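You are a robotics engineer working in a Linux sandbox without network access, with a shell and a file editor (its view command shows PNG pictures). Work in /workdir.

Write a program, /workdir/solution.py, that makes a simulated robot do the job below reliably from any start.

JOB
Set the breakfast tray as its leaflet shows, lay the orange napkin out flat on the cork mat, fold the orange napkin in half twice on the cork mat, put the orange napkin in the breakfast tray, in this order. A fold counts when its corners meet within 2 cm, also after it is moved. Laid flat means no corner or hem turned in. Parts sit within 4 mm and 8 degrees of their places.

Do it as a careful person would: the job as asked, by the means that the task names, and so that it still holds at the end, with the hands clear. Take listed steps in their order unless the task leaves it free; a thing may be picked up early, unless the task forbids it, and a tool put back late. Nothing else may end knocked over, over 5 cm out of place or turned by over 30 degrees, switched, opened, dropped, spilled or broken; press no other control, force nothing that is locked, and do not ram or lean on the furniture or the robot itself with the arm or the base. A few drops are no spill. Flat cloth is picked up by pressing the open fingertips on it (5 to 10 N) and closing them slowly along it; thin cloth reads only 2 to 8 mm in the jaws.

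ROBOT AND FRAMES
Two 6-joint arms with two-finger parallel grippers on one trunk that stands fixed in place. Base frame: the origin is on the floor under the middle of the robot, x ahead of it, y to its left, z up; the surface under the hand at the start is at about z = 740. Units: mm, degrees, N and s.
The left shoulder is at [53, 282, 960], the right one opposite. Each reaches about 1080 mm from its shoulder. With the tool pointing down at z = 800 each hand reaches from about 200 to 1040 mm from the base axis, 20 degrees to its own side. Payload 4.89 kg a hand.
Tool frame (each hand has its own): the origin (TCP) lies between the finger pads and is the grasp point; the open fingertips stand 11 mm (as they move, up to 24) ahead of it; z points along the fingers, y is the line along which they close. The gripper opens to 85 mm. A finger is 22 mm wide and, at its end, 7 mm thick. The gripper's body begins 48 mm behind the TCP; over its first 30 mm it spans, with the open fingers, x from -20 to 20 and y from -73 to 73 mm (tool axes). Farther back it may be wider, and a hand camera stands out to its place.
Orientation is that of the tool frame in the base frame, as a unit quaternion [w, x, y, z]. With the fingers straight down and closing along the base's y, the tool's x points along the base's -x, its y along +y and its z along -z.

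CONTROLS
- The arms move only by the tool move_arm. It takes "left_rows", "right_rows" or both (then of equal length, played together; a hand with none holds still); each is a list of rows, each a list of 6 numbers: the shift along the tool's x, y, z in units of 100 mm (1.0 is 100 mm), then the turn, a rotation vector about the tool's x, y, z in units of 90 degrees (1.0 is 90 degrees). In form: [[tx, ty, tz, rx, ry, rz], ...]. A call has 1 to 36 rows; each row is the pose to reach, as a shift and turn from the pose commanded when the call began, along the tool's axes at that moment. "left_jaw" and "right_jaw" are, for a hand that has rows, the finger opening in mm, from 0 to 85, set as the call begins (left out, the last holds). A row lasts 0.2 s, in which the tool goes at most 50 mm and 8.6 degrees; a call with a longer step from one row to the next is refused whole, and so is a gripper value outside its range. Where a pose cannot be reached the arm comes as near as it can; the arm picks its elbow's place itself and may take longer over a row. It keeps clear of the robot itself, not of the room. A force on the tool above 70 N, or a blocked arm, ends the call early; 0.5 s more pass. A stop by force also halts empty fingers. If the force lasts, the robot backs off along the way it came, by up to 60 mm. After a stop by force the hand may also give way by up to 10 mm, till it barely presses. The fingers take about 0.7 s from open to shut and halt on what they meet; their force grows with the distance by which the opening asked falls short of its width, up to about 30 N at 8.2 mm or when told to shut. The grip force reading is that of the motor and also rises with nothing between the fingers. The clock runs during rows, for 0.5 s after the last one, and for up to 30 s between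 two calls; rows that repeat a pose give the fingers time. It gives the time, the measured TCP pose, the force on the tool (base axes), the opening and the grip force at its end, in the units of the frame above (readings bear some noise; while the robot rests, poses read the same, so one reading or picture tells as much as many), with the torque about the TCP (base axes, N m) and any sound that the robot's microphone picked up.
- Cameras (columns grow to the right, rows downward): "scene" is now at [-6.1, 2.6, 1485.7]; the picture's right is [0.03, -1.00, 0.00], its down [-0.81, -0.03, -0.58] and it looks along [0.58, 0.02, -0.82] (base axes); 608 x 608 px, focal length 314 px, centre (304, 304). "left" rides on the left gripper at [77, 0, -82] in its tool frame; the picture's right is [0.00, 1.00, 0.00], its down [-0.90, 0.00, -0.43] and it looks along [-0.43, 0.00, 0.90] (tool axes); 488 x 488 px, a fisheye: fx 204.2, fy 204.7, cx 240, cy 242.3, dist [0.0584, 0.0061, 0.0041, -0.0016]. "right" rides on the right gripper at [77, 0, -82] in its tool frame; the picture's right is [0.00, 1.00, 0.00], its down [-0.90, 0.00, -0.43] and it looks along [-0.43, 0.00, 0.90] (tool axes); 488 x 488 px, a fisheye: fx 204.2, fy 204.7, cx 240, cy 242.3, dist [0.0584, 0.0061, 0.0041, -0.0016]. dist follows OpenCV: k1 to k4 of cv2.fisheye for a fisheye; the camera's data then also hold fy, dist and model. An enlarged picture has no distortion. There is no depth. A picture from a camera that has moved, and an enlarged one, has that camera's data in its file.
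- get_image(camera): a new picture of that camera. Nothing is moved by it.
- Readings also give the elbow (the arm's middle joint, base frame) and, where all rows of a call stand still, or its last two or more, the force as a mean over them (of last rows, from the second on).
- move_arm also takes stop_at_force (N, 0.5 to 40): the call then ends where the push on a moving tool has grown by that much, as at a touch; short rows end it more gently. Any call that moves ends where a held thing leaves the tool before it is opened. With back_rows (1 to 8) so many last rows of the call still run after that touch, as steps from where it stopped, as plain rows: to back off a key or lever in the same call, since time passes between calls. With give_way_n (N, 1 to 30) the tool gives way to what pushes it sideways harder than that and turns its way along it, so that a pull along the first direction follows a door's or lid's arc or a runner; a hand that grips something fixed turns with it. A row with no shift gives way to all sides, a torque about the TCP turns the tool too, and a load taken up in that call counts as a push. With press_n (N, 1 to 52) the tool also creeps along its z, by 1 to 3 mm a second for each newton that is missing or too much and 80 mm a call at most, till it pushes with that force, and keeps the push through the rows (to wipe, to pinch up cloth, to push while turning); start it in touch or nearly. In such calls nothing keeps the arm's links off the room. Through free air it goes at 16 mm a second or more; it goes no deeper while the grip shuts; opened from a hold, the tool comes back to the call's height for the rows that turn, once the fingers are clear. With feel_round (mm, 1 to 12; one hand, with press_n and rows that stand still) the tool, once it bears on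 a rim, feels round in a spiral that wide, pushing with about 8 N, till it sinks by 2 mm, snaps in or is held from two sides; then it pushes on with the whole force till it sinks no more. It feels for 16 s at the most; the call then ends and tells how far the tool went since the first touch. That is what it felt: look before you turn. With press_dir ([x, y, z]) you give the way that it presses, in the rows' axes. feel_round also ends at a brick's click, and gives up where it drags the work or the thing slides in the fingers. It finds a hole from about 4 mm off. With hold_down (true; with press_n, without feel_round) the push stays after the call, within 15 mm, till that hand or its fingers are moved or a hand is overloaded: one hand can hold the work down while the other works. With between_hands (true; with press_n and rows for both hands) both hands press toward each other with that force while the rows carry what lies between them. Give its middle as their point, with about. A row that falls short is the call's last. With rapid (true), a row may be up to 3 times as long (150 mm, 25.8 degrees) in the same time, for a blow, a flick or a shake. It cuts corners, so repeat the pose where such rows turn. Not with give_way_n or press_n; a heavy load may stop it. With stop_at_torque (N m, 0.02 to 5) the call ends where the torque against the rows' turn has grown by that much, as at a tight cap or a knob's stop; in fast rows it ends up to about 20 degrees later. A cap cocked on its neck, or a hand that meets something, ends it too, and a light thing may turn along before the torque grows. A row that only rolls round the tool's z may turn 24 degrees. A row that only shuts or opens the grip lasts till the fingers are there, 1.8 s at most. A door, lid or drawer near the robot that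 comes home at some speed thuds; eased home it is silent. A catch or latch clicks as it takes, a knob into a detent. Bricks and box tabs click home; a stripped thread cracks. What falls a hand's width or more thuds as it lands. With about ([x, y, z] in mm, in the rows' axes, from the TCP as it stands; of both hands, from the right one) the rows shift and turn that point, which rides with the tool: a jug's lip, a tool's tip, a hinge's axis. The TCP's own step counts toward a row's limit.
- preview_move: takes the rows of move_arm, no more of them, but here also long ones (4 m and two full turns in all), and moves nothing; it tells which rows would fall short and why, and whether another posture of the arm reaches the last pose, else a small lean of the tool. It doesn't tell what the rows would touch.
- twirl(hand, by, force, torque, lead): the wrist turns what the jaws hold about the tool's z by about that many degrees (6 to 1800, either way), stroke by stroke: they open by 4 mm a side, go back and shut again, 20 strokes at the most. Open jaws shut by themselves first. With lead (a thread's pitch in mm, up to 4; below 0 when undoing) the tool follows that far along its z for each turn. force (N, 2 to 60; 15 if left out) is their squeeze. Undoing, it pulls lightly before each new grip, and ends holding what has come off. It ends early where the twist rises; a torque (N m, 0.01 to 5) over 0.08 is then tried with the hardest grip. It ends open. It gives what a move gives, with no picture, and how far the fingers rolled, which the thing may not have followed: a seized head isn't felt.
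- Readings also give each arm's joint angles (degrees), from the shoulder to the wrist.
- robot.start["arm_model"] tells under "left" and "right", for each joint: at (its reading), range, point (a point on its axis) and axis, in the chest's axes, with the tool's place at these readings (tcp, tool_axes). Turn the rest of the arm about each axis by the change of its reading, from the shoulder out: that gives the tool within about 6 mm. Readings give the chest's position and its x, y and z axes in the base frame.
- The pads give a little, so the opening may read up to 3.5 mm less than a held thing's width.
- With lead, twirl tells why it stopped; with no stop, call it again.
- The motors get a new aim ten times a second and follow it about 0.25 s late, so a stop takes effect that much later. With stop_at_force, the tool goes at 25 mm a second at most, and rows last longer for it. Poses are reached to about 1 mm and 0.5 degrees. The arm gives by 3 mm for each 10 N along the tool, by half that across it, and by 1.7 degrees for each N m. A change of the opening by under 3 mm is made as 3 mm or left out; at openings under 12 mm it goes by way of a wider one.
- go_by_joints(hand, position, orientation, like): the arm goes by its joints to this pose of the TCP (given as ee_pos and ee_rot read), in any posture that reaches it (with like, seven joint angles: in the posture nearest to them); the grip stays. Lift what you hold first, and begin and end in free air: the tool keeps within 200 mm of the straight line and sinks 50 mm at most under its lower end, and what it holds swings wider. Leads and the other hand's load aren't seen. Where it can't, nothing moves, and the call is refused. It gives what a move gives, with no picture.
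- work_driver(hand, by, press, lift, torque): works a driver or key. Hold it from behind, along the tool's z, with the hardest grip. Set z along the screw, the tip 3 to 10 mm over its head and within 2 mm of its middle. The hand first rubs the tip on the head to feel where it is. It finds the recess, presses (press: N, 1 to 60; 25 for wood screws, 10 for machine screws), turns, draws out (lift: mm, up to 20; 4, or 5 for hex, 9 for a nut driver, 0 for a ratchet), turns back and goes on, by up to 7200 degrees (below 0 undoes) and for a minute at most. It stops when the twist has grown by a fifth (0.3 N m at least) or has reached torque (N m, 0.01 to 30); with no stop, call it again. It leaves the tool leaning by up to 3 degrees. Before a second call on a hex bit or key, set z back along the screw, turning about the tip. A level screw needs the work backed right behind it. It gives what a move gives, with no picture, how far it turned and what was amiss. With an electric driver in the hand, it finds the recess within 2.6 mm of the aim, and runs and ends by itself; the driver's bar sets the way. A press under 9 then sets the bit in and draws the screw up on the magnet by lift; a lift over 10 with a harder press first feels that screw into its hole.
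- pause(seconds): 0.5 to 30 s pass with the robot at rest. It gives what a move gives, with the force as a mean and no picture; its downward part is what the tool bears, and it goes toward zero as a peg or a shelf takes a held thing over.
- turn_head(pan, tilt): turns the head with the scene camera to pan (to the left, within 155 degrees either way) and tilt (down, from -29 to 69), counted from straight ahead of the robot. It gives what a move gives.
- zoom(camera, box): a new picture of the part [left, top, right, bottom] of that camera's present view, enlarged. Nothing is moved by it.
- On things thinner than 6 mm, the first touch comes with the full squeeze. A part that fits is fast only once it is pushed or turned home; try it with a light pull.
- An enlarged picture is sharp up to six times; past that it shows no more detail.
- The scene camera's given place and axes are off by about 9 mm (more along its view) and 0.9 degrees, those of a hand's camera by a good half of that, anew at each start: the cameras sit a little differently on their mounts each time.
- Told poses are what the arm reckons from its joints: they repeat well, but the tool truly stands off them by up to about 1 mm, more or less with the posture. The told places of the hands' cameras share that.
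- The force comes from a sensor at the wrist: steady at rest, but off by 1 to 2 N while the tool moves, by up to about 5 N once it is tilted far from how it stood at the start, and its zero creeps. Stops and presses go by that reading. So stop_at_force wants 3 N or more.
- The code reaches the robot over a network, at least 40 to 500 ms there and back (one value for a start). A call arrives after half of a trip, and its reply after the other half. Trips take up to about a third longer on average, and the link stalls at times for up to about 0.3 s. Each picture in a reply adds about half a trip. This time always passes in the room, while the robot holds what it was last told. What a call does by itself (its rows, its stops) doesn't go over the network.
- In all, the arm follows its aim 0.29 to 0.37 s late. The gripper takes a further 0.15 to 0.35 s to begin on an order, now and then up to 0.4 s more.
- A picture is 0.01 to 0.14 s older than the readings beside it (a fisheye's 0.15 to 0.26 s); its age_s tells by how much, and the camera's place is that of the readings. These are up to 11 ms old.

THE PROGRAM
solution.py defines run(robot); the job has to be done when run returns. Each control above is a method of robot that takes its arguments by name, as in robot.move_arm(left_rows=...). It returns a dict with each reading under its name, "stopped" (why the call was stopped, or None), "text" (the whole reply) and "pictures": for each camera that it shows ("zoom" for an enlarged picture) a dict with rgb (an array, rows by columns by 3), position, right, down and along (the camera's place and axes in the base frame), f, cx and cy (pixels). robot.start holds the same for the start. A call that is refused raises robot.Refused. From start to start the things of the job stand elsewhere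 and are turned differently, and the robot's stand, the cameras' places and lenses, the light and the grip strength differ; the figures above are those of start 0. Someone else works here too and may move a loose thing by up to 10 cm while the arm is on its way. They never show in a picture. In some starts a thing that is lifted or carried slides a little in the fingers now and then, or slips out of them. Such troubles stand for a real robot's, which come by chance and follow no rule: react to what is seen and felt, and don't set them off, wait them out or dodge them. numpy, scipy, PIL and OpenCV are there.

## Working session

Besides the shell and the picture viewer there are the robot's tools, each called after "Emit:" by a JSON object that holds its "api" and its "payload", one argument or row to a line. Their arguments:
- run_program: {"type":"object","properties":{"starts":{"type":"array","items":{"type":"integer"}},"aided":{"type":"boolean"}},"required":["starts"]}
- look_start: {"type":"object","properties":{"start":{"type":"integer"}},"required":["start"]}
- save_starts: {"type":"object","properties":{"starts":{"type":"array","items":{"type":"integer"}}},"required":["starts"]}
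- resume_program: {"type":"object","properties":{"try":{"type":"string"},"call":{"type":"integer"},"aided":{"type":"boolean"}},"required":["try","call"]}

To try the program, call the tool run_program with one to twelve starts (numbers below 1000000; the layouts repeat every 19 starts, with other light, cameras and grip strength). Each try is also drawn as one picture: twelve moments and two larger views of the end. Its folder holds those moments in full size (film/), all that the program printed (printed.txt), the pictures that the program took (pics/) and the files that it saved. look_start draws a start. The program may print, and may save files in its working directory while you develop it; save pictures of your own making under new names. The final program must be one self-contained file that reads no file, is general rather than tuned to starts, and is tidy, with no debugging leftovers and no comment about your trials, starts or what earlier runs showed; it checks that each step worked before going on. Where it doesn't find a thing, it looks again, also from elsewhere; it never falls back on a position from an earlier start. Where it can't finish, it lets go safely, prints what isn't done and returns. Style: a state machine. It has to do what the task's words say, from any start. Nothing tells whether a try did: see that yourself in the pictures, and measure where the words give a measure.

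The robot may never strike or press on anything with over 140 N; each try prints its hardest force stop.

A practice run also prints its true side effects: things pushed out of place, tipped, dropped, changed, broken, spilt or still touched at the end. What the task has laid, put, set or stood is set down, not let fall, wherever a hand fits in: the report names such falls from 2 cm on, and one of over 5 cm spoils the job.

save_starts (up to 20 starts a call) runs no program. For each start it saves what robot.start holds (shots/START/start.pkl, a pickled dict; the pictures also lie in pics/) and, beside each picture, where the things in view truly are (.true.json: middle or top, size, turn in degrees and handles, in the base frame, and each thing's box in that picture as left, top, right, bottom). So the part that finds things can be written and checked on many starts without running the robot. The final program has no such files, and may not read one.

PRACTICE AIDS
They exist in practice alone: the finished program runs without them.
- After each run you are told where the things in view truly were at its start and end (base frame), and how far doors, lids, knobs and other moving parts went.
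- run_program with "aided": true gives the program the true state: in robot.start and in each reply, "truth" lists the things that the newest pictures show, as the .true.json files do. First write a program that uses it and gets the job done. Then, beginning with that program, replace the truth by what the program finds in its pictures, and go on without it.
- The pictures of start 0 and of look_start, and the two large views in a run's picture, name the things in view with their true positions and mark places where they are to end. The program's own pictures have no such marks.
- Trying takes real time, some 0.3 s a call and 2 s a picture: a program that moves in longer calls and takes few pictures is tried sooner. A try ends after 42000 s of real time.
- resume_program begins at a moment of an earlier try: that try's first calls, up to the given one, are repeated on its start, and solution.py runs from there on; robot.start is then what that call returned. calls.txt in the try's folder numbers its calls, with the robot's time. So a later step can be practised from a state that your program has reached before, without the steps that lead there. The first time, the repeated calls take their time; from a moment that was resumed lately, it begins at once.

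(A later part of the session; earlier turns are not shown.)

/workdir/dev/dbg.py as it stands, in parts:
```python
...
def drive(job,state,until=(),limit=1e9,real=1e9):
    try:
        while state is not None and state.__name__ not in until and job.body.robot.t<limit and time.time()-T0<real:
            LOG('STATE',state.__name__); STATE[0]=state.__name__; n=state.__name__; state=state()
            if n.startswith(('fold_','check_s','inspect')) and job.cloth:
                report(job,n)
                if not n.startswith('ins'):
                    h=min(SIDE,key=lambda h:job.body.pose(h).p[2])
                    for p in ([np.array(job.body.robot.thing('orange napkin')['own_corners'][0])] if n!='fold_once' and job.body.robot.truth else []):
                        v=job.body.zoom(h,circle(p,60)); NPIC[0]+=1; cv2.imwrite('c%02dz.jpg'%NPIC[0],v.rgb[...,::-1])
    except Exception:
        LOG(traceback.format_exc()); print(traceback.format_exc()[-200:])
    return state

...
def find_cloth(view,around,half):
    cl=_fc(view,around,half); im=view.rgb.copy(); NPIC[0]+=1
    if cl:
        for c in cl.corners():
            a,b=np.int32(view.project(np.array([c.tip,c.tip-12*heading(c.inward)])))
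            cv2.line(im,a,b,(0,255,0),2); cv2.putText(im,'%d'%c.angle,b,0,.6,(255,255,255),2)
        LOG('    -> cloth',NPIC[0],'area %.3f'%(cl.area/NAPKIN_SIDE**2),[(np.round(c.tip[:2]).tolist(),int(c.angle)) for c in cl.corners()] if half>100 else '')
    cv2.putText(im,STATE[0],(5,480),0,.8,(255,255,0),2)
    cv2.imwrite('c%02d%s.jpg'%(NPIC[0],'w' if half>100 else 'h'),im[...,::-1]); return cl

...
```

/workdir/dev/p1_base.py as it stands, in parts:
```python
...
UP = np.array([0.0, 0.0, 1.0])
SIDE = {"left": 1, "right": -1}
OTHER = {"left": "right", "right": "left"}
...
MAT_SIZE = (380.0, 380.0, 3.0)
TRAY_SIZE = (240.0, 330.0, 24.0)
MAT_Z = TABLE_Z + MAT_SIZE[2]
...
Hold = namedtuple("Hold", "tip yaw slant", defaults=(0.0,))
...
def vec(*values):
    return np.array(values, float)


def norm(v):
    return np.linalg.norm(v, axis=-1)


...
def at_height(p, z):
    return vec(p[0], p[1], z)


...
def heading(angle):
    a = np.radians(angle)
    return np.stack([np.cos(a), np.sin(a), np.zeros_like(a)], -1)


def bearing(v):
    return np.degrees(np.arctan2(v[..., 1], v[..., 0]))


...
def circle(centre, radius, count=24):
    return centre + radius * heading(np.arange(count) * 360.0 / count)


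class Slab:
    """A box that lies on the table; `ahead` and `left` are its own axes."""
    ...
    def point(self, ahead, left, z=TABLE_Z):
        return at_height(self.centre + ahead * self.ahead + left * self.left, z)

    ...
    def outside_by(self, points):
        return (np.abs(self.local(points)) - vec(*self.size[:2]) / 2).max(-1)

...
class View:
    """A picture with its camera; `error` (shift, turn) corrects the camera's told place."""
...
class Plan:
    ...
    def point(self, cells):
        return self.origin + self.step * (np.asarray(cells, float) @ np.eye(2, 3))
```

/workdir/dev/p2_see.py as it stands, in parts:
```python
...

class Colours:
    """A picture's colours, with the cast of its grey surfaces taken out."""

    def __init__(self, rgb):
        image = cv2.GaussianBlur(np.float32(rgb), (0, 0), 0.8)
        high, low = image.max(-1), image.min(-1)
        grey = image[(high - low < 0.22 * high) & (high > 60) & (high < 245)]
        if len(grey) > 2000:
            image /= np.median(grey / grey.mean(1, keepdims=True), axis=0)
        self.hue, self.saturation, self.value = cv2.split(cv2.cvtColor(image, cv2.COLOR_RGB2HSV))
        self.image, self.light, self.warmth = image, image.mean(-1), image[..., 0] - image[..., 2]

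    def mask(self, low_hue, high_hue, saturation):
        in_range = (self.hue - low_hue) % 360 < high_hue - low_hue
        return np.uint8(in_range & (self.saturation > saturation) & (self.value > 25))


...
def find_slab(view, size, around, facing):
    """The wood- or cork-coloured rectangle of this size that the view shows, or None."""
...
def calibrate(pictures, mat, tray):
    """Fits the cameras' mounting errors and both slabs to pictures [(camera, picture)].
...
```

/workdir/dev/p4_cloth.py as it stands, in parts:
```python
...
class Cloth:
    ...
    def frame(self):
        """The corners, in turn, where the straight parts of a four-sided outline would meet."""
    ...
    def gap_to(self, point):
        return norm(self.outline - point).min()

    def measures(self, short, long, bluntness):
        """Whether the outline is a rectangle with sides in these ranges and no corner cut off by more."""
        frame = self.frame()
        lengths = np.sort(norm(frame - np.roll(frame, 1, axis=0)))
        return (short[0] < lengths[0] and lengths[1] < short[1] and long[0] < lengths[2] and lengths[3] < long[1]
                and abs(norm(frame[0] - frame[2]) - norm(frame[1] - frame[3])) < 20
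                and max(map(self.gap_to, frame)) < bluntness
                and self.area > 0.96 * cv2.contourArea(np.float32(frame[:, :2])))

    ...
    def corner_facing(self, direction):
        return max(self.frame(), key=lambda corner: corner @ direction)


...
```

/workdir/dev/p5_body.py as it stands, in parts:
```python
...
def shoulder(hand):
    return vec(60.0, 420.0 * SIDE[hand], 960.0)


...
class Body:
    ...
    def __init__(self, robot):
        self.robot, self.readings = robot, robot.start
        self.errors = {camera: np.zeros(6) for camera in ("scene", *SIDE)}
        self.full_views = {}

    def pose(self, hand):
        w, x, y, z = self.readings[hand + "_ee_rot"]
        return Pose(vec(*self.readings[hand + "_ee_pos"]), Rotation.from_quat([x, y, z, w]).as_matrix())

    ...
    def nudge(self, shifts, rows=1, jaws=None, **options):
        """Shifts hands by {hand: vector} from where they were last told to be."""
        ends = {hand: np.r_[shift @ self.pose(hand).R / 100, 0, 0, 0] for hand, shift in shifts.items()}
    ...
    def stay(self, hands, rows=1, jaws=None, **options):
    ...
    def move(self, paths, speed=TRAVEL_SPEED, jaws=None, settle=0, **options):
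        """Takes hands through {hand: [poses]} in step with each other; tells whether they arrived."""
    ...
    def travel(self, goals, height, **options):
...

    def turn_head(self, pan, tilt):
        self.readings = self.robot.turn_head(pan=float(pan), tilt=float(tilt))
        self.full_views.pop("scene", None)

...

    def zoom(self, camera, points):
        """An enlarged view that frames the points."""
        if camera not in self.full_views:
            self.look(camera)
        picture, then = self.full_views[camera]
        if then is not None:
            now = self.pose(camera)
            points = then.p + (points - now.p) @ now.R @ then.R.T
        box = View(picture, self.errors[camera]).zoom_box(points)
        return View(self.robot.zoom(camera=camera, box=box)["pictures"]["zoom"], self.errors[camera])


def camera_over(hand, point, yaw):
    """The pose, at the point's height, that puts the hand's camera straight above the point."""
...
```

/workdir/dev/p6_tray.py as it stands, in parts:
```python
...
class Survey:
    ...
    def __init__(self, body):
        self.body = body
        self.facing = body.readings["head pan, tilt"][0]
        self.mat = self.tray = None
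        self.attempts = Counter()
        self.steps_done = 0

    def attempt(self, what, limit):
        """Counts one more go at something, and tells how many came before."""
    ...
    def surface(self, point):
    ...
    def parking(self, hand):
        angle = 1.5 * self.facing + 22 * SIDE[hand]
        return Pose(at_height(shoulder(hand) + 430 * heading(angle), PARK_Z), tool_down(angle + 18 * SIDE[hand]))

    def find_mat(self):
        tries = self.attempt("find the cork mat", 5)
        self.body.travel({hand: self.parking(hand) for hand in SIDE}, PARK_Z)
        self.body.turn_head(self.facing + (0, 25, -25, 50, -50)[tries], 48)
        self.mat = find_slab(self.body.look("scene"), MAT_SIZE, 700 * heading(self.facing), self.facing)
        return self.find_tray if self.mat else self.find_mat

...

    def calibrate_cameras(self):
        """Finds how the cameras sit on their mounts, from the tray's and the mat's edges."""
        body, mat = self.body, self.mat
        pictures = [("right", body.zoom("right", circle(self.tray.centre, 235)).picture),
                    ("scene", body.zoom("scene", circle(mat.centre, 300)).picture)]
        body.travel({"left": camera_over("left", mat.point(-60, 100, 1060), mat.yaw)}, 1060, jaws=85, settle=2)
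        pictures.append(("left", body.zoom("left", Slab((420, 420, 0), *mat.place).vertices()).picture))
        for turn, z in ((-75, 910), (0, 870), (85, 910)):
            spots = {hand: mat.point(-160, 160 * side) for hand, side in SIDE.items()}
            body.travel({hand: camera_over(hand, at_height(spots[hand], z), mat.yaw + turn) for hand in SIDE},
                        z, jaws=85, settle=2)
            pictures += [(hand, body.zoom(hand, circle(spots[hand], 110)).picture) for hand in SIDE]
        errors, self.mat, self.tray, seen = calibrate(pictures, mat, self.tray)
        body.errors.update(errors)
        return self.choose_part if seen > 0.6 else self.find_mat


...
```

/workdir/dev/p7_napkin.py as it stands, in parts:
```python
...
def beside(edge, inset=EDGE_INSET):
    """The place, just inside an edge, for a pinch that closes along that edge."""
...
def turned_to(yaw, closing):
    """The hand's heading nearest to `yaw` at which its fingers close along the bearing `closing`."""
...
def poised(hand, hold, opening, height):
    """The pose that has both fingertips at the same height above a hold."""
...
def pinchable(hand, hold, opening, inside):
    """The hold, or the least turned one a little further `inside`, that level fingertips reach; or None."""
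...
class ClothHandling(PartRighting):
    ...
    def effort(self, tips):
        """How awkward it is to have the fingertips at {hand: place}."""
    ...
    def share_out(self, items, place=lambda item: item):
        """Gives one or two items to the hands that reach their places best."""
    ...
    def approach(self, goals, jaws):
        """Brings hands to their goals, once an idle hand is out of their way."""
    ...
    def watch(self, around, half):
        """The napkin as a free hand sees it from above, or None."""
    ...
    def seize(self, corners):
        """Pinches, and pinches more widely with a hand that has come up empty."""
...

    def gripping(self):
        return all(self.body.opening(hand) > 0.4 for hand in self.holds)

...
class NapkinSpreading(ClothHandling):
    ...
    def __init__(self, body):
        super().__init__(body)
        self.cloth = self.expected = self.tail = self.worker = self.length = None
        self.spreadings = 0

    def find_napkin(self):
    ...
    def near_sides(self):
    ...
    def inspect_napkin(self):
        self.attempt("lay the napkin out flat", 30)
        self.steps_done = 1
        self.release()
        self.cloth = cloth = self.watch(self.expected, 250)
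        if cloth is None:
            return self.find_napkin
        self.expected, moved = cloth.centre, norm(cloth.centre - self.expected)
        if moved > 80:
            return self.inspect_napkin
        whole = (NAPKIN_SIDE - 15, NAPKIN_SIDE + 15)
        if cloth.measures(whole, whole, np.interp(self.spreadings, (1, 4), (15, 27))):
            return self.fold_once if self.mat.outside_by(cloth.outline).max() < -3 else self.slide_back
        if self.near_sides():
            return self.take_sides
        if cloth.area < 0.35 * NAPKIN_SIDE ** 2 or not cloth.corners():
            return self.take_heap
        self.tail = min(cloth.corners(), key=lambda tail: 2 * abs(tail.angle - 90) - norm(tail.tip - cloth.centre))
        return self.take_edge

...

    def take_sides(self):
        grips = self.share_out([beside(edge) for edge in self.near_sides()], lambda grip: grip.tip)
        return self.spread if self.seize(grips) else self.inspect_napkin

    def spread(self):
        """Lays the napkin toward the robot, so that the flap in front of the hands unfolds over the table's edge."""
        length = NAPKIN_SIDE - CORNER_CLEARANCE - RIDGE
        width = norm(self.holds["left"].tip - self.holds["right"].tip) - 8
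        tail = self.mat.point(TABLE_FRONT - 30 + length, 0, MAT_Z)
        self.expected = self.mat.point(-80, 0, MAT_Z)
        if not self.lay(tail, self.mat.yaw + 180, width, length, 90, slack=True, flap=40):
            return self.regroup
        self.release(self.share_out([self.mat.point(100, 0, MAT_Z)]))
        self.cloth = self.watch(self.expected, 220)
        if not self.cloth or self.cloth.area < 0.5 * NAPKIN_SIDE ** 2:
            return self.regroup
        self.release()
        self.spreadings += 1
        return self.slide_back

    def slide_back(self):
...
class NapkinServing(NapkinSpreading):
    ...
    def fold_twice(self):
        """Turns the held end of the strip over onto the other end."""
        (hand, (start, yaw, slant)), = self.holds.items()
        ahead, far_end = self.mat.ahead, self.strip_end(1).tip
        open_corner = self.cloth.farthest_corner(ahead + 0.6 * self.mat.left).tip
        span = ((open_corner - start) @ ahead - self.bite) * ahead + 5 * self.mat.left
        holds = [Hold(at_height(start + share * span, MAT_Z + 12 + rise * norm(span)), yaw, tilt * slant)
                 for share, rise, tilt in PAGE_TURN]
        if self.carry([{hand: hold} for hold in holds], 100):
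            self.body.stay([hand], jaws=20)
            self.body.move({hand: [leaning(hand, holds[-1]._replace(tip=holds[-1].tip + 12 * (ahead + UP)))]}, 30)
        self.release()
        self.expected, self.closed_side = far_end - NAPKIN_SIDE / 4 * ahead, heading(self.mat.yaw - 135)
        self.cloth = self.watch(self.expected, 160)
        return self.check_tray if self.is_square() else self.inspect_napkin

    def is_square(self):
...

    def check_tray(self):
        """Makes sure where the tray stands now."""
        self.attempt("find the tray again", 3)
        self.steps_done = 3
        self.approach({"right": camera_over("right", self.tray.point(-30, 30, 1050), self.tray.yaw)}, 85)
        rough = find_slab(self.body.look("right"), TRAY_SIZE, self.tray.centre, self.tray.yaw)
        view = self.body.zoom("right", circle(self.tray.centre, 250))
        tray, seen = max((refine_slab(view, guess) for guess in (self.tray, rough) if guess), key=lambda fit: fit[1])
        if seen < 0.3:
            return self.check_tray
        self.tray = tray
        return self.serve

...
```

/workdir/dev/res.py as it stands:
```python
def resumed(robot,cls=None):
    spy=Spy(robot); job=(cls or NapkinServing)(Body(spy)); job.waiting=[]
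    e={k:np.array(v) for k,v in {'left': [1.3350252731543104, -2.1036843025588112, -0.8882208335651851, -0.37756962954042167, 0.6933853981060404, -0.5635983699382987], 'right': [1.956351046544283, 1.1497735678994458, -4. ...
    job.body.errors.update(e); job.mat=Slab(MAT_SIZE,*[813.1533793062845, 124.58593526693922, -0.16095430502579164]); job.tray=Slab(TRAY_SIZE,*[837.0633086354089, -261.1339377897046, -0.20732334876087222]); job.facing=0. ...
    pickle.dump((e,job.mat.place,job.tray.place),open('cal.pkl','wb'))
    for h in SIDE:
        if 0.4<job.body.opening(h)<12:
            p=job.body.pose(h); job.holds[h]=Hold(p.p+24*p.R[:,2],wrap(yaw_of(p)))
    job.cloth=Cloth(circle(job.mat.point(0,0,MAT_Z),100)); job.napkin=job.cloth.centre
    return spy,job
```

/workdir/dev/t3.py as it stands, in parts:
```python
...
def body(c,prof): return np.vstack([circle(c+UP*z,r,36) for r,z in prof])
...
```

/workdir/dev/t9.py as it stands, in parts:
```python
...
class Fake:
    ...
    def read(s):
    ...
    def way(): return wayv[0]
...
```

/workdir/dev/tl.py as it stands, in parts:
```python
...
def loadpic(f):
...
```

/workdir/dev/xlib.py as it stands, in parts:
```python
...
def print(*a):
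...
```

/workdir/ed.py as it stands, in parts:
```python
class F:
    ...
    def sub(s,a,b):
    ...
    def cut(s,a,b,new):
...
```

View /workdir/pics/m.png

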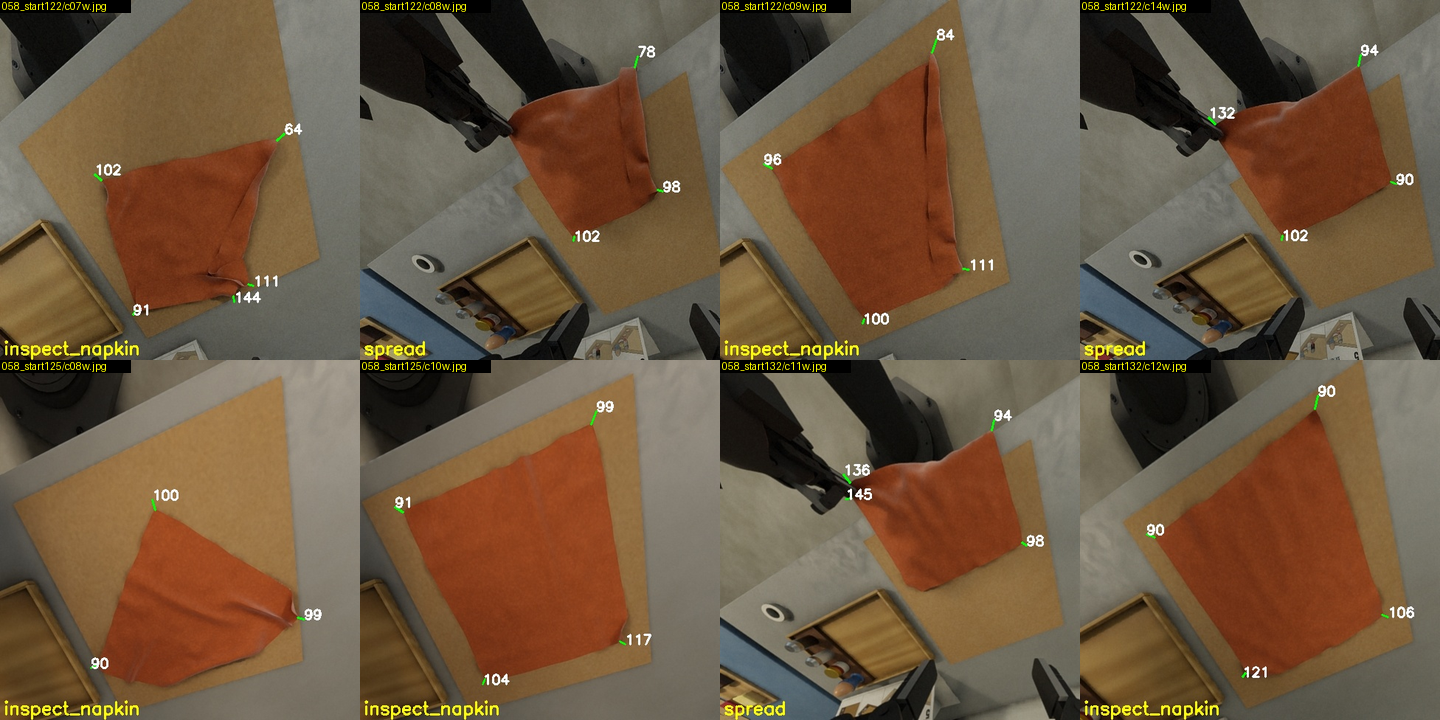

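```bash
cd /workdir && cp -r dev keep/dev058 && python3 - <<'E'
from ed import F
F('p2_see.py').cut('class Colours:','    def mask(','''def colour_cast(rgb, tolerances):
    """The tint of a picture's grey surfaces, closed in on by these tolerances for what counts as grey."""
    pixels, cast = np.float32(rgb[::2, ::2]).reshape(-1, 3), np.ones(3, np.float32)
    pixels = pixels[(pixels.max(1) > 60) & (pixels.max(1) < 245)]
    for tolerance in tolerances:
        grey = pixels[(pixels / cast).min(1) > (1 - tolerance) * (pixels / cast).max(1)]
        if len(grey) > 500:
            cast = np.median(grey / grey.mean(1, keepdims=True), axis=0)
    return cast


class Colours:
    """A picture's colours, with the cast of its grey surfaces taken out."""

    def __init__(self, rgb):
        image = cv2.GaussianBlur(np.float32(rgb), (0, 0), 0.8)
        image /= colour_cast(image, (0.22,))
        self.hue, self.saturation, self.value = cv2.split(cv2.cvtColor(image, cv2.COLOR_RGB2HSV))
        self.image, self.light, self.warmth = image, image.mean(-1), image[..., 0] - image[..., 2]

''')
f=F('p5_body.py')
f.cut('    def turn_head(','    def zoom(','''    def _view(self, camera, picture):
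        return View({**picture, "rgb": picture["rgb"] / self.casts[camera]}, self.errors[camera])

    def look(self, camera):
        picture = self.robot.get_image(camera=camera)["pictures"][camera]
        self.full_views[camera] = picture, self.pose(camera) if camera in SIDE else None
        self.casts[camera] = colour_cast(cv2.blur(picture["rgb"], (3, 3)), (0.3, 0.22, 0.22))
        return self._view(camera, picture)

''')
F('p5_body.py').sub('return View(self.robot.zoom(camera=camera, box=box)["pictures"]["zoom"], self.errors[camera])','return self._view(camera, self.robot.zoom(camera=camera, box=box)["pictures"]["zoom"])').sub('self.full_views = {}','self.full_views, self.casts = {}, {}')
F('p6_tray.py').sub('self.facing = body.readings["head pan, tilt"][0]','self.facing = bearing(sum(body.pose(hand).p for hand in SIDE))').sub('angle = 1.5 * self.facing + 22','angle = self.facing + 22').cut('    def find_mat(self):','    def calibrate_cameras','''    def survey(self, hand, over, yaw):
        """The wide view of one hand from above a place, with the other hand out of the way."""
        goals = {hand: camera_over(hand, over, yaw), OTHER[hand]: self.parking(OTHER[hand])}
        self.body.travel(goals, over[2], jaws=85, settle=1)
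        return self.body.look(hand)

    def find_mat(self):
        tries = self.attempt("find the cork mat", 6)
        distance, turn = ((580, 16), (440, 20), (700, 12), (560, 40), (560, -10), (560, 60))[tries]
        over = at_height(distance * heading(self.facing + turn), 1080)
        self.mat = (find_slab(self.survey("left", over, self.facing), MAT_SIZE, over, self.facing)
                    or find_slab(self.body.look("scene"), MAT_SIZE, over, self.facing))
        if self.mat is None:
            return self.find_mat
        self.facing = bearing(self.mat.point(0, -150))
        return self.find_tray

    def find_tray(self):
        tries = self.attempt("find the tray", 8)
        over = self.mat.point(-30, (-350, -500, -200, 0)[tries % 4], 1050)
        self.tray = find_slab(self.survey("right", over, self.mat.yaw), TRAY_SIZE, over, self.mat.yaw)
        return self.calibrate_cameras if self.tray else self.find_tray

''').sub('''circle(self.tray.centre, 235)).picture),
                    ("scene", body.zoom("scene", circle(mat.centre, 300)).picture)]''','circle(self.tray.centre, 235)).picture)]')
f=F('p7_napkin.py')
f.sub('''    def gripping(self):''','''    def press_corner(self, tip, inward):
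        """Strokes a corner outward from above and presses it down, in case it stands up."""
        opening, inside = 30.0, heading(inward)
        for hand in sorted(SIDE, key=lambda hand: self.effort({hand: tip})):
            yaw = turned_to(bearing(tip - shoulder(hand)), inward)
            hold = pinchable(hand, Hold(self.surface(tip + 27 * inside), yaw), opening, inside)
            if hold:
                ready, *stroke = (poised(hand, hold._replace(tip=hold.tip + back * inside), opening, height)
                                  for back, height in ((48, 50), (48, 24), (5, 13), (0, 5)))
                if self.approach({hand: ready}, opening) and self.body.move({hand: stroke}, 60):
                    self.body.stay([hand], 4, press_n=5)
                    self.body.nudge({hand: 30 * UP}, 3)
                return

    def gripping(self):''')
F('p7_napkin.py').sub('''        self.cloth = self.expected = self.tail = self.worker = self.length = None
        self.spreadings = 0
''','''        self.cloth = self.expected = self.tail = self.length = None
        self.worker, self.spreadings = "right", 0
        self.just_spread = self.pressed = False
''').cut('''        if cloth.measures(whole, whole, np.interp''','''        if cloth.area < 0.35''','''        if cloth.measures(whole, whole, 45):
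            if self.mat.outside_by(cloth.outline).max() > -3:
                return self.slide_back
            if cloth.blunt_corners(11) and not self.pressed:
                return self.press_corners
            if not cloth.blunt_corners(np.interp(self.spreadings, (1, 4), (15, 27))):
                return self.fold_once
        spread_in_vain, self.just_spread = self.just_spread, False
        if self.near_sides():
            return self.turn_over if spread_in_vain else self.take_sides
''').cut('    def take_sides(self):','    def spread(self):','''    def seize_sides(self):
        return self.seize(self.share_out([beside(edge) for edge in self.near_sides()], lambda grip: grip.tip))

    def take_sides(self):
        return self.spread if self.seize_sides() else self.inspect_napkin

    def turn_over(self):
        """Has the napkin laid on its other face, so that what is tucked under comes on top."""
        return self.lay_across if self.seize_sides() else self.inspect_napkin

    def press_corners(self):
        for tip in self.cloth.blunt_corners(11):
            self.press_corner(tip, bearing(self.cloth.centre - tip))
        self.pressed = True
        return self.inspect_napkin

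''').sub('''        self.spreadings += 1
''','''        self.spreadings += 1
        self.just_spread, self.pressed = True, False
''').sub('''        return self.check_tray if self.is_square() else self.inspect_napkin
''','''        return self.press_top_corner if self.is_square() else self.inspect_napkin
''').sub('''    def check_tray(self):''','''    def press_top_corner(self):
        """Presses down the one corner that no other layer weighs on."""
        tip = self.cloth.corner_facing(-self.closed_side)
        self.press_corner(tip, bearing(self.cloth.centre - tip))
        self.cloth = self.watch(self.cloth.centre, 160)
        return self.check_tray if self.is_square() else self.inspect_napkin

    def check_tray(self):''')
F('p4_cloth.py').sub('''    def measures(self''','''    def blunt_corners(self, gap):
        """The frame's corners that the outline misses by more than this."""
        return [corner for corner in self.frame() if self.gap_to(corner) > gap]

    def measures(self''').sub("and max(map(self.gap_to, frame)) < bluntness","and not self.blunt_corners(bluntness)")
F('dbg.py').sub("im=view.rgb.copy()","im=np.uint8(np.clip(view.rgb,0,255))").sub("'fold_','check_s','inspect'","'fold_','check_s','inspect','press_top'")
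E
sed -i 's/job.facing=0.7\*job.mat.yaw/job.facing=bearing(job.mat.point(0,-150))/' rs; cat dev/t1.py | head -30; cat sm.py; python3 dev/t9.py | tail -5
```

```text
from tl import *
for s in (1,2,5,7,9,10,11,14):
    D=pickle.load(open(f'../runs/006_start{s}/data.pkl','rb')); t0=time.time()
    tm=T(D['truth'],'cork mat','top'); tt=T(D['truth'],'breakfast tray'); M=vec(*tm['top'][:2],tm['yaw']+90); Tr=vec(*tt['centre'][:2],tt['yaw']+90)
    v=View(D['scene']); f=bearing(v.axes[:,2]); c=heading(f)*700
    mat=find_slab(v,MAT_SIZE,c,f); tray0=find_slab(v,TRAY_SIZE,c,f)
    tray=find_slab(View(D['fish0']),TRAY_SIZE,c,mat.yaw)
    print(s,mat.place-M,tray0 and tray0.place-Tr,tray.place-Tr)
    e,mat,tray,seen=calibrate([('scene',D['both']),('scene',D['nap'])]+[('right',D[k]) for k in ('cal0','cal1','cal2')],mat,tray)
    print('    ',mat.place-M,tray.place-Tr,round(seen,2),e['right'],e['scene'],round(time.time()-t0,1))
    pickle.dump((e,mat.place,tray.place),open(f'../runs/006_start{s}/cal.pkl','wb'))
import sys,glob,re
# compact story of each try: states, pinch readings, openness
for d in sorted(glob.glob('runs/%s_*'%sys.argv[1]),key=lambda d:int(re.findall(r'start(\d+)',d)[0])):
    o=[]; op=''; last=''
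    for l in open(d+'/log.txt'):
        if l.startswith('STATE'): o.append((op and '(%s)'%op[1:])+' '+l.split()[1]); op=''
        elif 'jaw=0.0' in l and 'press_n' in l:
            if min(map(float,re.findall(r' o(-?[\d.]+)',l)))<1: o.append('[miss]')
        elif l.startswith('     nap'): op=l.split()[-2]
        elif l.startswith('RESULT') and 'd01' in l and 'inspect' not in l:
            v=sorted(map(float,l.rsplit('[',1)[1].strip(']\n').split())); o.append('{%.0f,%.0f}'%(v[0],v[1]) if 'once' in l else '{%.0f}'%v[-1])
        elif 'TEXT' in l and ('left the' in l or 'reach' in l or 'short' in l or 'stopped' in l.lower()): o.append('!'+('L' if 'left the' in l else 'R' if 'reach' in l else 'S'))
        elif 'Error' in l or 'Stuck' in l: o.append(l.strip()[:80])
        if l.startswith('  ['): last=l.split(']')[0]
    print(d[5:],last,''.join(o).replace('inspect_napkin','INS').replace('take_','').replace('draw_out','draw').replace(' find_mat','').replace(' find_tray','').replace(' calibrate_cameras','').replace('_napkin','').replace('_part',''))
  e_heap   ;  aw_out [ [-60. -30.] 75]   ;  e_edge   ;  aw_out [ [-90.  -0.] 75]   ;  e_edge
    [ 29.8  78.   15.7  93.7  86.  -90.2]
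    [ 29.8  77.9  15.5  93.3  86.  -90.2] BAD2 lean4 ;  across [ [-120.   30.] -15]  lean6 ;  t_edge   ;  across [ [-120.  -30.] 0]  lean8 ;  napkin   ;  _sides   ;  spread [ [-44.  -0.] 180]  lean6 ;  e_back   ;  napkin   ;  d_once [ [-98.  73.] -90]  lean7 ;  _strip>scoop   ;  NEXT  lean54 ;  _twice  lean55 ;  serve  lean4 ;  served   ;
(813, 175, 0)
  e_heap   ;  aw_out [ [-90. -30.] 75]   ;  e_edge   ;  aw_out [ [-90. -30.] 75]   ;  e_edge  lean11 ;  across [ [-90.  60.] -30]  lean12 ;  t_edge   ;  across [ [-120.  -30.] 0]  lean11 ;  napkin   ;  _sides   ;  spread [ [-44.  -0.] 180]  lean11 ;  e_back   ;  napkin   ;  d_once [ [-98.  73.] -90]  lean4 ;  _strip>scoop   ;  NEXT  lean55 ;  _twice  lean55 ;  serve  lean4 ;  served   ;
```

```bash
cd /workdir && cat > dev/t27.py <<'E'
exec(open('/workdir/dev/tl.py').read())
for d in sorted(glob.glob('runs/058_*'))[::2]:
    e,m,t=pickle.load(open(d+'/cal.pkl','rb')); fs=sorted(glob.glob(d+'/pics/*.png'))[3:]
    z=[f for f in fs if 'zoom' in f][:9]; cams=['right','scene','left']+['left','right']*3
    cast={c:colour_cast(cv2.blur(loadpic(next(f for f in fs if c in f))['rgb'],(3,3)),(.3,.22,.22)) for c in ('left','right')}
    P=[(c,{**p,'rgb':p['rgb']/cast[c]}) for c,p in zip(cams,map(loadpic,z)) if c!='scene']
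    e2,m2,t2,seen=calibrate(P,Slab(MAT_SIZE,*(m+vec(8,-6,1))),Slab(TRAY_SIZE,*(t+vec(-7,7,-1))))
    np.set_printoptions(precision=2); print(d[-3:],m,m2.place-m,t2.place-t,round(seen,2),np.abs(e2['right']-e['right']).max().round(2),np.abs(e2['left']-e['left']).max().round(2))
E
python3 dev/t27.py
cat > dev/e8.py <<'E'
def run(robot):
    spy,job=resumed(robot); job.expected=job.mat.point(0,0,MAT_Z); job.spreadings=1; job.just_spread=True
    s=drive(job,job.inspect_napkin,until=('check_tray',),real=25*60)
E
./rs 058_start132 e8.py; grep -n -B3 "STATE take_sides" runs/058_start132/log.txt | cut -c1-90 | sed -n 5,10p
```

```text
121 [712.92  25.58   0.2 ] [ 0.01 -0.01 -0.  ] [-0.02 -0.02 -0.  ] 1.0 0.03 0.02
123 [812.44  75.57   0.22] [-0.01 -0.01  0.01] [-0.01 -0.04  0.01] 1.0 0.02 0.03
125 [812.92 175.76   0.33] [-0.04 -0.02 -0.02] [-0.01  0.02 -0.01] 1.0 0.19 0.02
127 [813.15 124.59  -0.16] [-0.02 -0.01 -0.01] [ 0.07 -0.06 -0.01] 1.0 0.16 0.01
131 [713.43  74.75  -0.16] [ 0.01 -0.01 -0.  ] [0.07 0.09 0.  ] 1.0 0.12 0.02
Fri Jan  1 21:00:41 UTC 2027
--
468-  [267 533.2s r1196] zoom camera=left PIC49
469-    -> cloth 12 area 1.009 [([824.0, -21.0], 121), ([828.0, 271.0], 106), ([538.0, 250
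470-RESULT inspect_napkin sides [301.6 289.9 300.4 289.1] gaps [23.7 10.2  4.1  1.9] | ope
471:STATE take_sides
--
```

Emit:
{"api": "resume_program", "payload": {
  "try": "058_start132",
  "call": 267,
  "aided": true
}}

```text
start 132: the program ran to its end; ended at 652 s after 51 calls; force stops 0; side effects: none; picture: runs/069_start132/film.png
truly, at the start (base frame, mm): egg cup middle [574.0, -320.0, 763.0], turned -86.0 degrees; boiled egg middle [617.0, -505.0, 767.0], turned 174.0 degrees; salt pot middle [559.0, -115.0, 768.0], turned 152.0 degrees; pepper pot middle [561.0, -185.0, 768.0], turned 82.0 degrees; little jam jar middle [575.0, -249.0, 762.0], turned -103.0 degrees; orange napkin middle [700.0, 451.0, 761.0], its own corners [[663.0, 457.0, 741.0], [720.0, 365.0, 741.0], [637.0, 474.0, 747.0], [657.0, 535.0, 741.0]], 20% lying open; cork mat top [713.0, 125.0, 743.0], turned -90.0 degrees; breakfast tray top [738.0, -220.0, 746.0], turned -90.0 degrees; egg ring middle [556.0, -402.0, 746.0], turned -90.0 degrees; breakfast tray middle [738.0, -260.0, 752.0], turned -90.0 degrees
truly, at the end (base frame, mm): egg cup middle [817.0, -379.0, 769.0], turned -45.0 degrees; boiled egg middle [817.0, -379.0, 797.0], turned 173.0 degrees; salt pot middle [707.0, -379.0, 774.0], turned 152.0 degrees; pepper pot middle [653.0, -378.0, 774.0], turned 81.0 degrees; little jam jar middle [760.0, -379.0, 768.0], turned -83.0 degrees; orange napkin middle [707.0, 121.0, 745.0], its own corners [[556.0, 259.0, 751.0], [574.0, -8.0, 756.0], [855.0, -23.0, 744.0], [846.0, 270.0, 744.0]], 98% lying open; cork mat top [713.0, 125.0, 743.0], turned -90.0 degrees; breakfast tray top [737.0, -220.0, 746.0], turned -90.0 degrees; breakfast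 tray middle [737.0, -260.0, 752.0], turned -90.0 degrees; egg ring middle [556.0, -402.0, 746.0], turned -90.0 degrees
```

```bash
cd /workdir && d=$(ls -d runs/0*_start132 | tail -1); r=${d:5:3}; ./story $r; grep RESULT $d/log.txt | cut -c1-200; python3 mont.py pics/m.png 5 290 $d/c*w.jpg
```

```text
069_start132   [51 652.2s r1503  INS(.97) press_corners(.97) INS turn_over(.87) X(.73) INS(.74) sides(.67) spread!S(.67) slide_back
RESULT inspect_napkin sides [289.2 301.6 289.8 300.3] gaps [ 1.3 23.6  9.8  4. ] | open 0.97 top 762.0 z [744. 744. 744. 758.] d01,12,23,30,02,13 [272.  269.2 278.8 285.7 407.4 373.2]
RESULT inspect_napkin sides [303.4 290.9 298.7 289. ] gaps [19.7  8.7  3.9  1.8] | open 0.97 top 758.0 z [744. 744. 744. 758.] d01,12,23,30,02,13 [272.1 278.1 278.8 285.7 407.4 380. ]
RESULT inspect_napkin sides [216.1 294.  241.3 293.8] gaps [ 2.6  1.6  4.  16.2] | open 0.74 top 758.0 z [755. 757. 745. 758.] d01,12,23,30,02,13 [272.3 123.7 282.3 173.1 313.8 312.7]
```

View /workdir/pics/m.png

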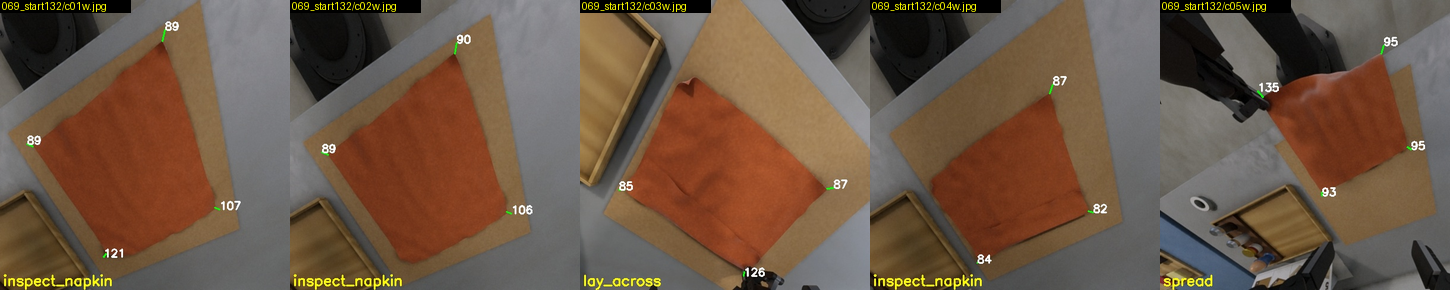

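```bash
cd /workdir; sed -i "s/until=('check_tray',),real=25\*60/real=70*60/" dev/e8.py; ./rs 058_start132 e8.py
```

```text
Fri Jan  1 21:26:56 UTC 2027
```

Emit:
{"api": "resume_program", "payload": {
  "try": "058_start132",
  "call": 267,
  "aided": true
}}

```text
start 132: the program ran to its end; ended at 774 s after 111 calls; force stops 0; side effects: none; picture: runs/070_start132/film.png
truly, at the start (base frame, mm): egg cup middle [574.0, -320.0, 763.0], turned -86.0 degrees; boiled egg middle [617.0, -505.0, 767.0], turned 174.0 degrees; salt pot middle [559.0, -115.0, 768.0], turned 152.0 degrees; pepper pot middle [561.0, -185.0, 768.0], turned 82.0 degrees; little jam jar middle [575.0, -249.0, 762.0], turned -103.0 degrees; orange napkin middle [700.0, 451.0, 761.0], its own corners [[663.0, 457.0, 741.0], [720.0, 365.0, 741.0], [637.0, 474.0, 747.0], [657.0, 535.0, 741.0]], 20% lying open; cork mat top [713.0, 125.0, 743.0], turned -90.0 degrees; breakfast tray top [738.0, -220.0, 746.0], turned -90.0 degrees; egg ring middle [556.0, -402.0, 746.0], turned -90.0 degrees; breakfast tray middle [738.0, -260.0, 752.0], turned -90.0 degrees
truly, at the end (base frame, mm): egg cup middle [817.0, -379.0, 769.0], turned -45.0 degrees; boiled egg middle [817.0, -379.0, 797.0], turned 173.0 degrees; salt pot middle [707.0, -379.0, 774.0], turned 152.0 degrees; pepper pot middle [653.0, -378.0, 774.0], turned 81.0 degrees; little jam jar middle [760.0, -379.0, 768.0], turned -83.0 degrees; orange napkin middle [751.0, -208.0, 750.0], its own corners [[721.0, -114.0, 750.0], [719.0, -133.0, 766.0], [725.0, -112.0, 747.0], [725.0, -113.0, 748.0]], 26% lying open; cork mat top [713.0, 125.0, 743.0], turned -90.0 degrees; breakfast tray top [737.0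, -220.0, 746.0], turned -90.0 degrees; breakfast tray middle [737.0, -260.0, 752.0], turned -90.0 degrees; breakfast tray leaflet middle [989.0, -336.0, 873.0], turned -92.0 degrees; egg ring middle [556.0, -402.0, 746.0], turned -90.0 degrees; rack post middle [593.0, 870.0, 872.0], turned -90.0 degrees; rack post middle [663.0, 870.0, 872.0], turned -90.0 degrees
[ WARN:0@277.769] global loadsave.cpp:1063 imwrite_ Unsupported depth image for selected encoder is fallbacked to CV_8U.
```

```bash
cd /workdir && d=$(ls -d runs/0*_start132 | tail -1); r=${d:5:3}; ./story $r; python3 cu.py $r; grep RESULT $d/log.txt | cut -c1-200 | tail -7; python3 mont.py pics/m.png 5 290 $(ls $d/c*.jpg | tail -n +5)
```

```text
070_start132   [111 773.9s r431  INS(.97) press_corners(.97) INS turn_over(.89) X(.78) INS(.78) sides(.71) spread!S(.68) slide_back(.97) INS press_corners(.97) INS fold_once{1,29}(.49) check_strip{293}(.5) scoop_end(.5) fold_twice{32}(.27) press_top_corner{23}(.27) check_tray serve(.26) check_served{29}
070 132 2: 0/0  3: 0/0  0: 1/8  1:26/12 op0.97 v12 >32 >29
RESULT inspect_napkin sides [299.5 295.6 301.  289.5] gaps [ 3.1  8.7  0.1 12. ] | open 0.97 top 756.0 z [752. 756. 744. 744.] d01,12,23,30,02,13 [266.5 282.8 293.1 290.3 411.  389.1]
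RESULT inspect_napkin sides [299.  295.4 301.7 289.8] gaps [ 3.9  9.5  0.2 12.5] | open 0.97 top 756.0 z [752. 756. 744. 744.] d01,12,23,30,02,13 [266.5 282.8 293.1 290.3 411.  389.1]
RESULT fold_once sides [299.  295.4 301.7 289.8] gaps [ 3.9  9.5  0.2 12.5] | open 0.49 top 763.0 z [744. 725. 744. 744.] d01,12,23,30,02,13 [ 29.  280.1   1.  293.  294.  279.1]
RESULT check_strip sides [298.9 151.6 295.2 150.9] gaps [1.6 3.  3.9 0.7] | open 0.5 top 755.0 z [745. 725. 744. 744.] d01,12,23,30,02,13 [ 29.7 278.1   1.  293.  293.  278.1]
RESULT fold_twice sides [151.8 158.3 153.5 150.6] gaps [2.2 3.6 3.6 0.3] | open 0.27 top 770.0 z [749. 764. 744. 745.] d01,12,23,30,02,13 [30.4 31.3  3.2  6.9  6.5 32.4]
RESULT press_top_corner sides [151.9 157.9 153.1 150.9] gaps [2.1 3.7 3.7 0.3] | open 0.27 top 770.0 z [748. 764. 744. 745.] d01,12,23,30,02,13 [21.2 22.3  3.2  6.6  6.4 22.6]
RESULT check_served sides [150.  149.8 153.4 152.9] gaps [4.  5.1 4.1 2.5] | open 0.26 top 766.0 z [750. 766. 747. 748.] d01,12,23,30,02,13 [24.9 28.9  1.4  4.6  5.4 27.6]
```

View /workdir/pics/m.png

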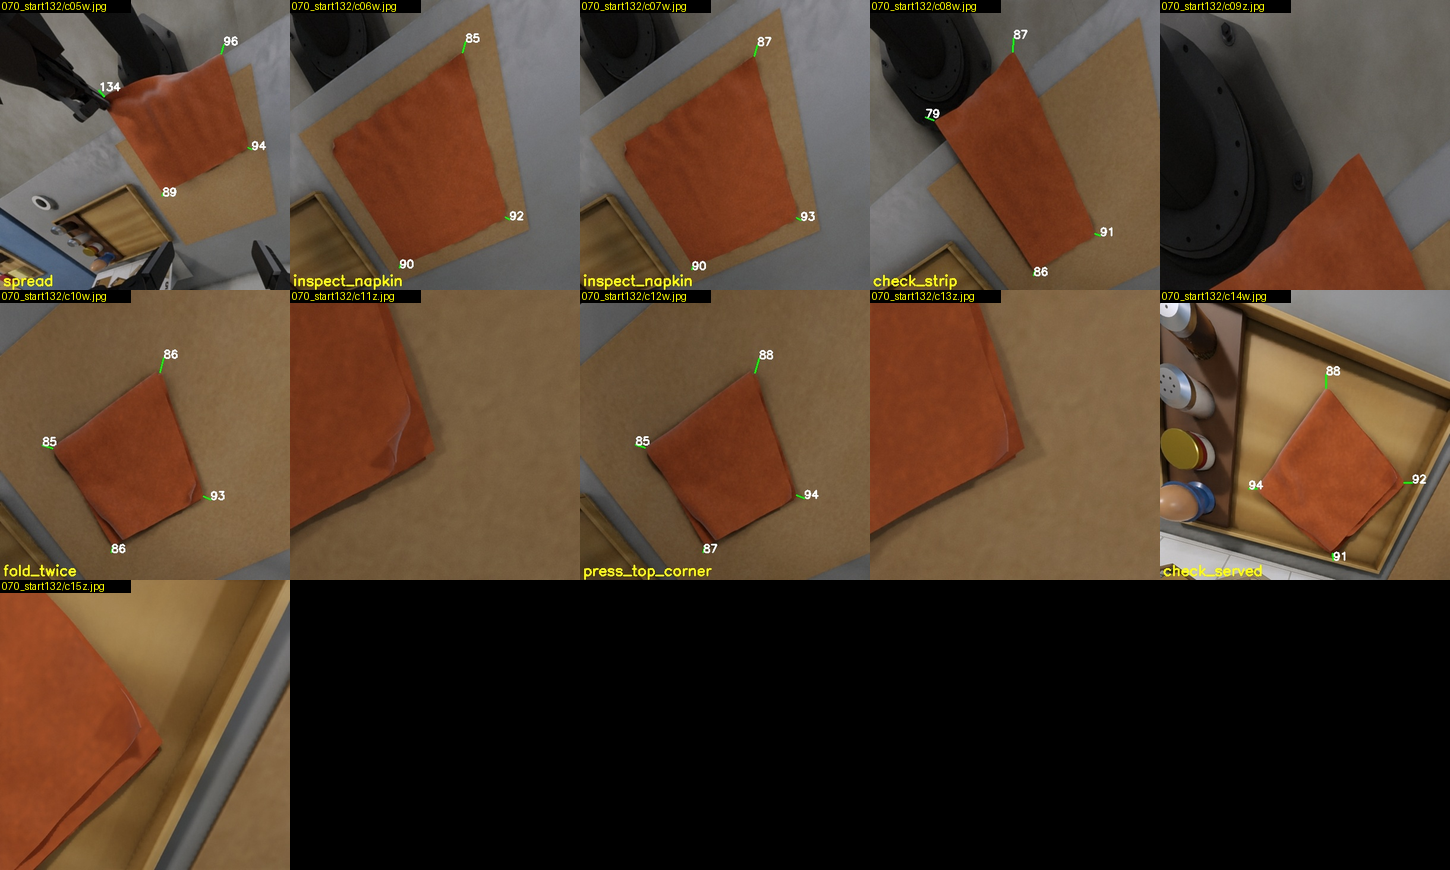

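```bash
cd /workdir; cat > lagt.py <<'E'
import glob,re,sys,json,pickle,numpy as np,os
np.set_printoptions(precision=0,suppress=True,linewidth=200); A=[]
for run in sys.argv[1:]:
  for d in sorted(glob.glob('runs/%s_*'%run)):
    if not os.path.exists(d+'/cal.pkl'): continue
    L=open(d+'/log.txt').read().split('\n'); st=''; rows={}
    m=pickle.load(open(d+'/cal.pkl','rb'))[1]; a=np.radians(m[2]); R=np.array([[np.cos(a),np.sin(a),0],[-np.sin(a),np.cos(a),0],[0,0,1]])
    for l in L:
        if l.startswith('STATE'):
            st=l.split()[1]
            if st=='fold_once': c=(nap-[m[0],m[1],744])@R.T; order=[np.argmax(c[:,0]*p+c[:,1]*q) for p,q in ((1,-1),(1,1),(-1,1),(-1,-1))]
        elif l.startswith('     nap'): nap=np.array(json.loads(l[9:l.rindex(']')+1]))+.5
        elif '-> cloth' in l and st in('fold_twice','press_top_corner','check_served'):
            P=np.array([p for p,_ in eval(l[l.index('['):])]); c=nap[order]; tip=c[:2,:2].mean(0)
            P=P[np.linalg.norm(P-tip,axis=1)>60]; D=np.linalg.norm(P-tip,axis=1)
            ang=[]
            far=P[np.argmax(D)]; b0=np.arctan2(*(tip-far)[::-1])
            if D.max()<180: S=P.mean(0); b0=np.arctan2(*(tip-S)[::-1])
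            b=b0-np.pi/4; Q=np.array([[np.cos(b),np.sin(b),0],[-np.sin(b),np.cos(b),0],[0,0,1]])
            rows[st]=((c-c[0])@Q.T)[1:].ravel()
    if 'check_served' in rows:
        f=rows.get('press_top_corner',rows['fold_twice']); s=rows['check_served']; A.append(np.r_[f,s]); print(d[5:8],d.split('start')[1].ljust(3),f,s,(s-f)[3:5])
A=np.array(A); print('median',np.median(A,0).reshape(2,9)); print('sd',A.std(0).reshape(2,9))
E
python3 lagt.py 053 058 070; awk '/STATE press_corners/{n++} n==2&&/STATE inspect/{exit} n==2' runs/070_start132/log.txt | cut -c1-170
```

```text
053 76  [-4. -5.  1. -3.  3.  2. -4. -1.  7.] [ -6.  -7.  -1.  -9.  -4.  -1. -15.  -7.   2.] [-6. -7.]
053 77  [5. 2. 1. 2. 4. 1. 2. 5. 7.] [ 2. -0.  1. -1.  2.  1. -3.  4.  7.] [-3. -2.]
053 78  [ 2.  2.  4.  3. -1.  9.  4.  1. 10.] [ 1.  0.  3.  0. -1. 10. -1.  2. 11.] [-3.  0.]
053 80  [14. -4.  0.  9.  2.  4.  3. -7.  3.] [10. -4.  2.  5.  3.  4.  0. -3.  4.] [-4.  1.]
053 85  [-5. -1.  2. -2. -1.  5. -5. -3.  6.] [-4. -3.  1. -4. -6.  2. -8. -8.  3.] [-2. -5.]
053 86  [ 6. -1.  4.  8.  4.  5.  6.  3. 11.] [ 3. -3.  1.  2.  3.  2.  1.  2.  8.] [-6. -1.]
053 87  [ 3. -0.  1.  4.  5.  9.  4.  4. 10.] [ 2. -2.  0.  1.  3.  9. -2.  7.  9.] [-3. -1.]
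053 90  [ -2.   4.   0. -11.   0.  12.  -7.   3.  16.] [ -3.   1.   0. -12.  -1.  10. -10.   2.  13.] [-0. -2.]
053 91  [-3. -1.  1.  1. -0. 14. -6.  2. 12.] [ -3.  -3.   1.  -5.  -3.  13. -11.  -1.  12.] [-6. -3.]
053 93  [ 1.  2.  1.  2.  6.  5.  0.  3. 12.] [ -2.  -0.   1.  -4.   4.   4. -11.   2.  10.] [-6. -2.]
058 121 [ 4. -0.  3.  1.  3. 11.  4. -0. 10.] [ 2. -1.  2. -0.  2. 11. -3.  4. 10.] [-1. -1.]
058 122 [ 3.  4.  0. -6.  6.  7. -5.  2.  9.] [  2.   2.   1. -15.  -6.   3. -11.  -9.   7.] [ -9. -12.]
058 123 [ 0.  0.  1. -4.  6.  1. -7.  0.  6.] [ -0.  -2.   1.  -8.  -1.   2. -12.  -6.   4.] [-4. -7.]
058 124 [ 1.  1.  1.  5.  4. 13. -3.  3. 15.] [-1. -1.  1.  4.  0.  6. -3.  1. 14.] [-1. -4.]
058 125 [ 4.  4.  3. -4.  9.  8. -2.  6.  8.] [ 1.  2.  1. -8.  6.  6. -8.  4.  7.] [-4. -4.]
058 126 [-1. -3.  0. -4.  8. -2. -2.  7.  6.] [ -3.  -5.  -1. -12.  -1.  -3. -12.  -4.   5.] [-8. -9.]
058 127 [  3.   1.   0.   7.   4.   0.  -9. -20.  34.] [  4.   1.   0.   4.   3.   1. -14. -17.  33.] [-3. -0.]
058 128 [ -1.   1.   1. -14. -13.   2.  -6.  -2.  25.] [ -1.  -2.   1.  -8.  -1.   2. -13. -10.  13.] [ 6. 12.]
058 131 [ 4. -3.  0.  1.  4.  0.  0.  1.  7.] [ 1. -4.  0. -4. -1.  1. -6. -3.  7.] [-5. -5.]
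058 132 [16. 16. -2. 15. 20. -3. 15. 20.  7.] [14. 12. -1. 16. 18. -2. 11. 19.  4.] [ 0. -2.]
070 132 [ 3.  0.  1. -0.  5.  4. -7. -7. 20.] [ -1.  -0.   1.  -4.   3.   3. -21.  -5.  19.] [-4. -2.]
median [[ 3.  0.  1.  1.  4.  5. -2.  2. 10.]
 [ 1. -1.  1. -4.  0.  3. -8. -1.  8.]]
sd [[5. 4. 1. 7. 6. 5. 6. 7. 7.]
 [4. 4. 1. 7. 5. 4. 7. 7. 7.]]
STATE press_corners
  [54 661.3s r211] move_arm l_rows=21 l_jaw=30.0 r_rows=21 r_jaw=30.0 | l [464.8, 567.2, 1120.1] o30.3 g0.1 F[0.3, 1.0, -0.8] | r [613.9, 27.4, 817.7] o30.0 g0.0 F[-0.5, 
  [55 663.6s r213] move_arm r_rows=8 | r [578.0, -7.1, 771.7] o30.0 g0.0 F[-0.1, 0.1, -1.1]
  [56 665.1s r215] move_arm press_n=5 r_rows=4 | r [578.5, -6.7, 766.7] o30.3 g0.6 F[-1.3, 0.2, 5.9]
     nap [[557, 259, 752], [574, -7, 758], [855, -24, 744], [847, 269, 744]] 0.97 758.0
  [57 666.4s r216] move_arm r_rows=3 | r [578.0, -6.9, 793.9] o30.0 g0.1 F[0.2, 0.6, -1.0]
     nap [[557, 259, 752], [573, -7, 756], [855, -24, 744], [847, 269, 744]] 0.97 756.0
```

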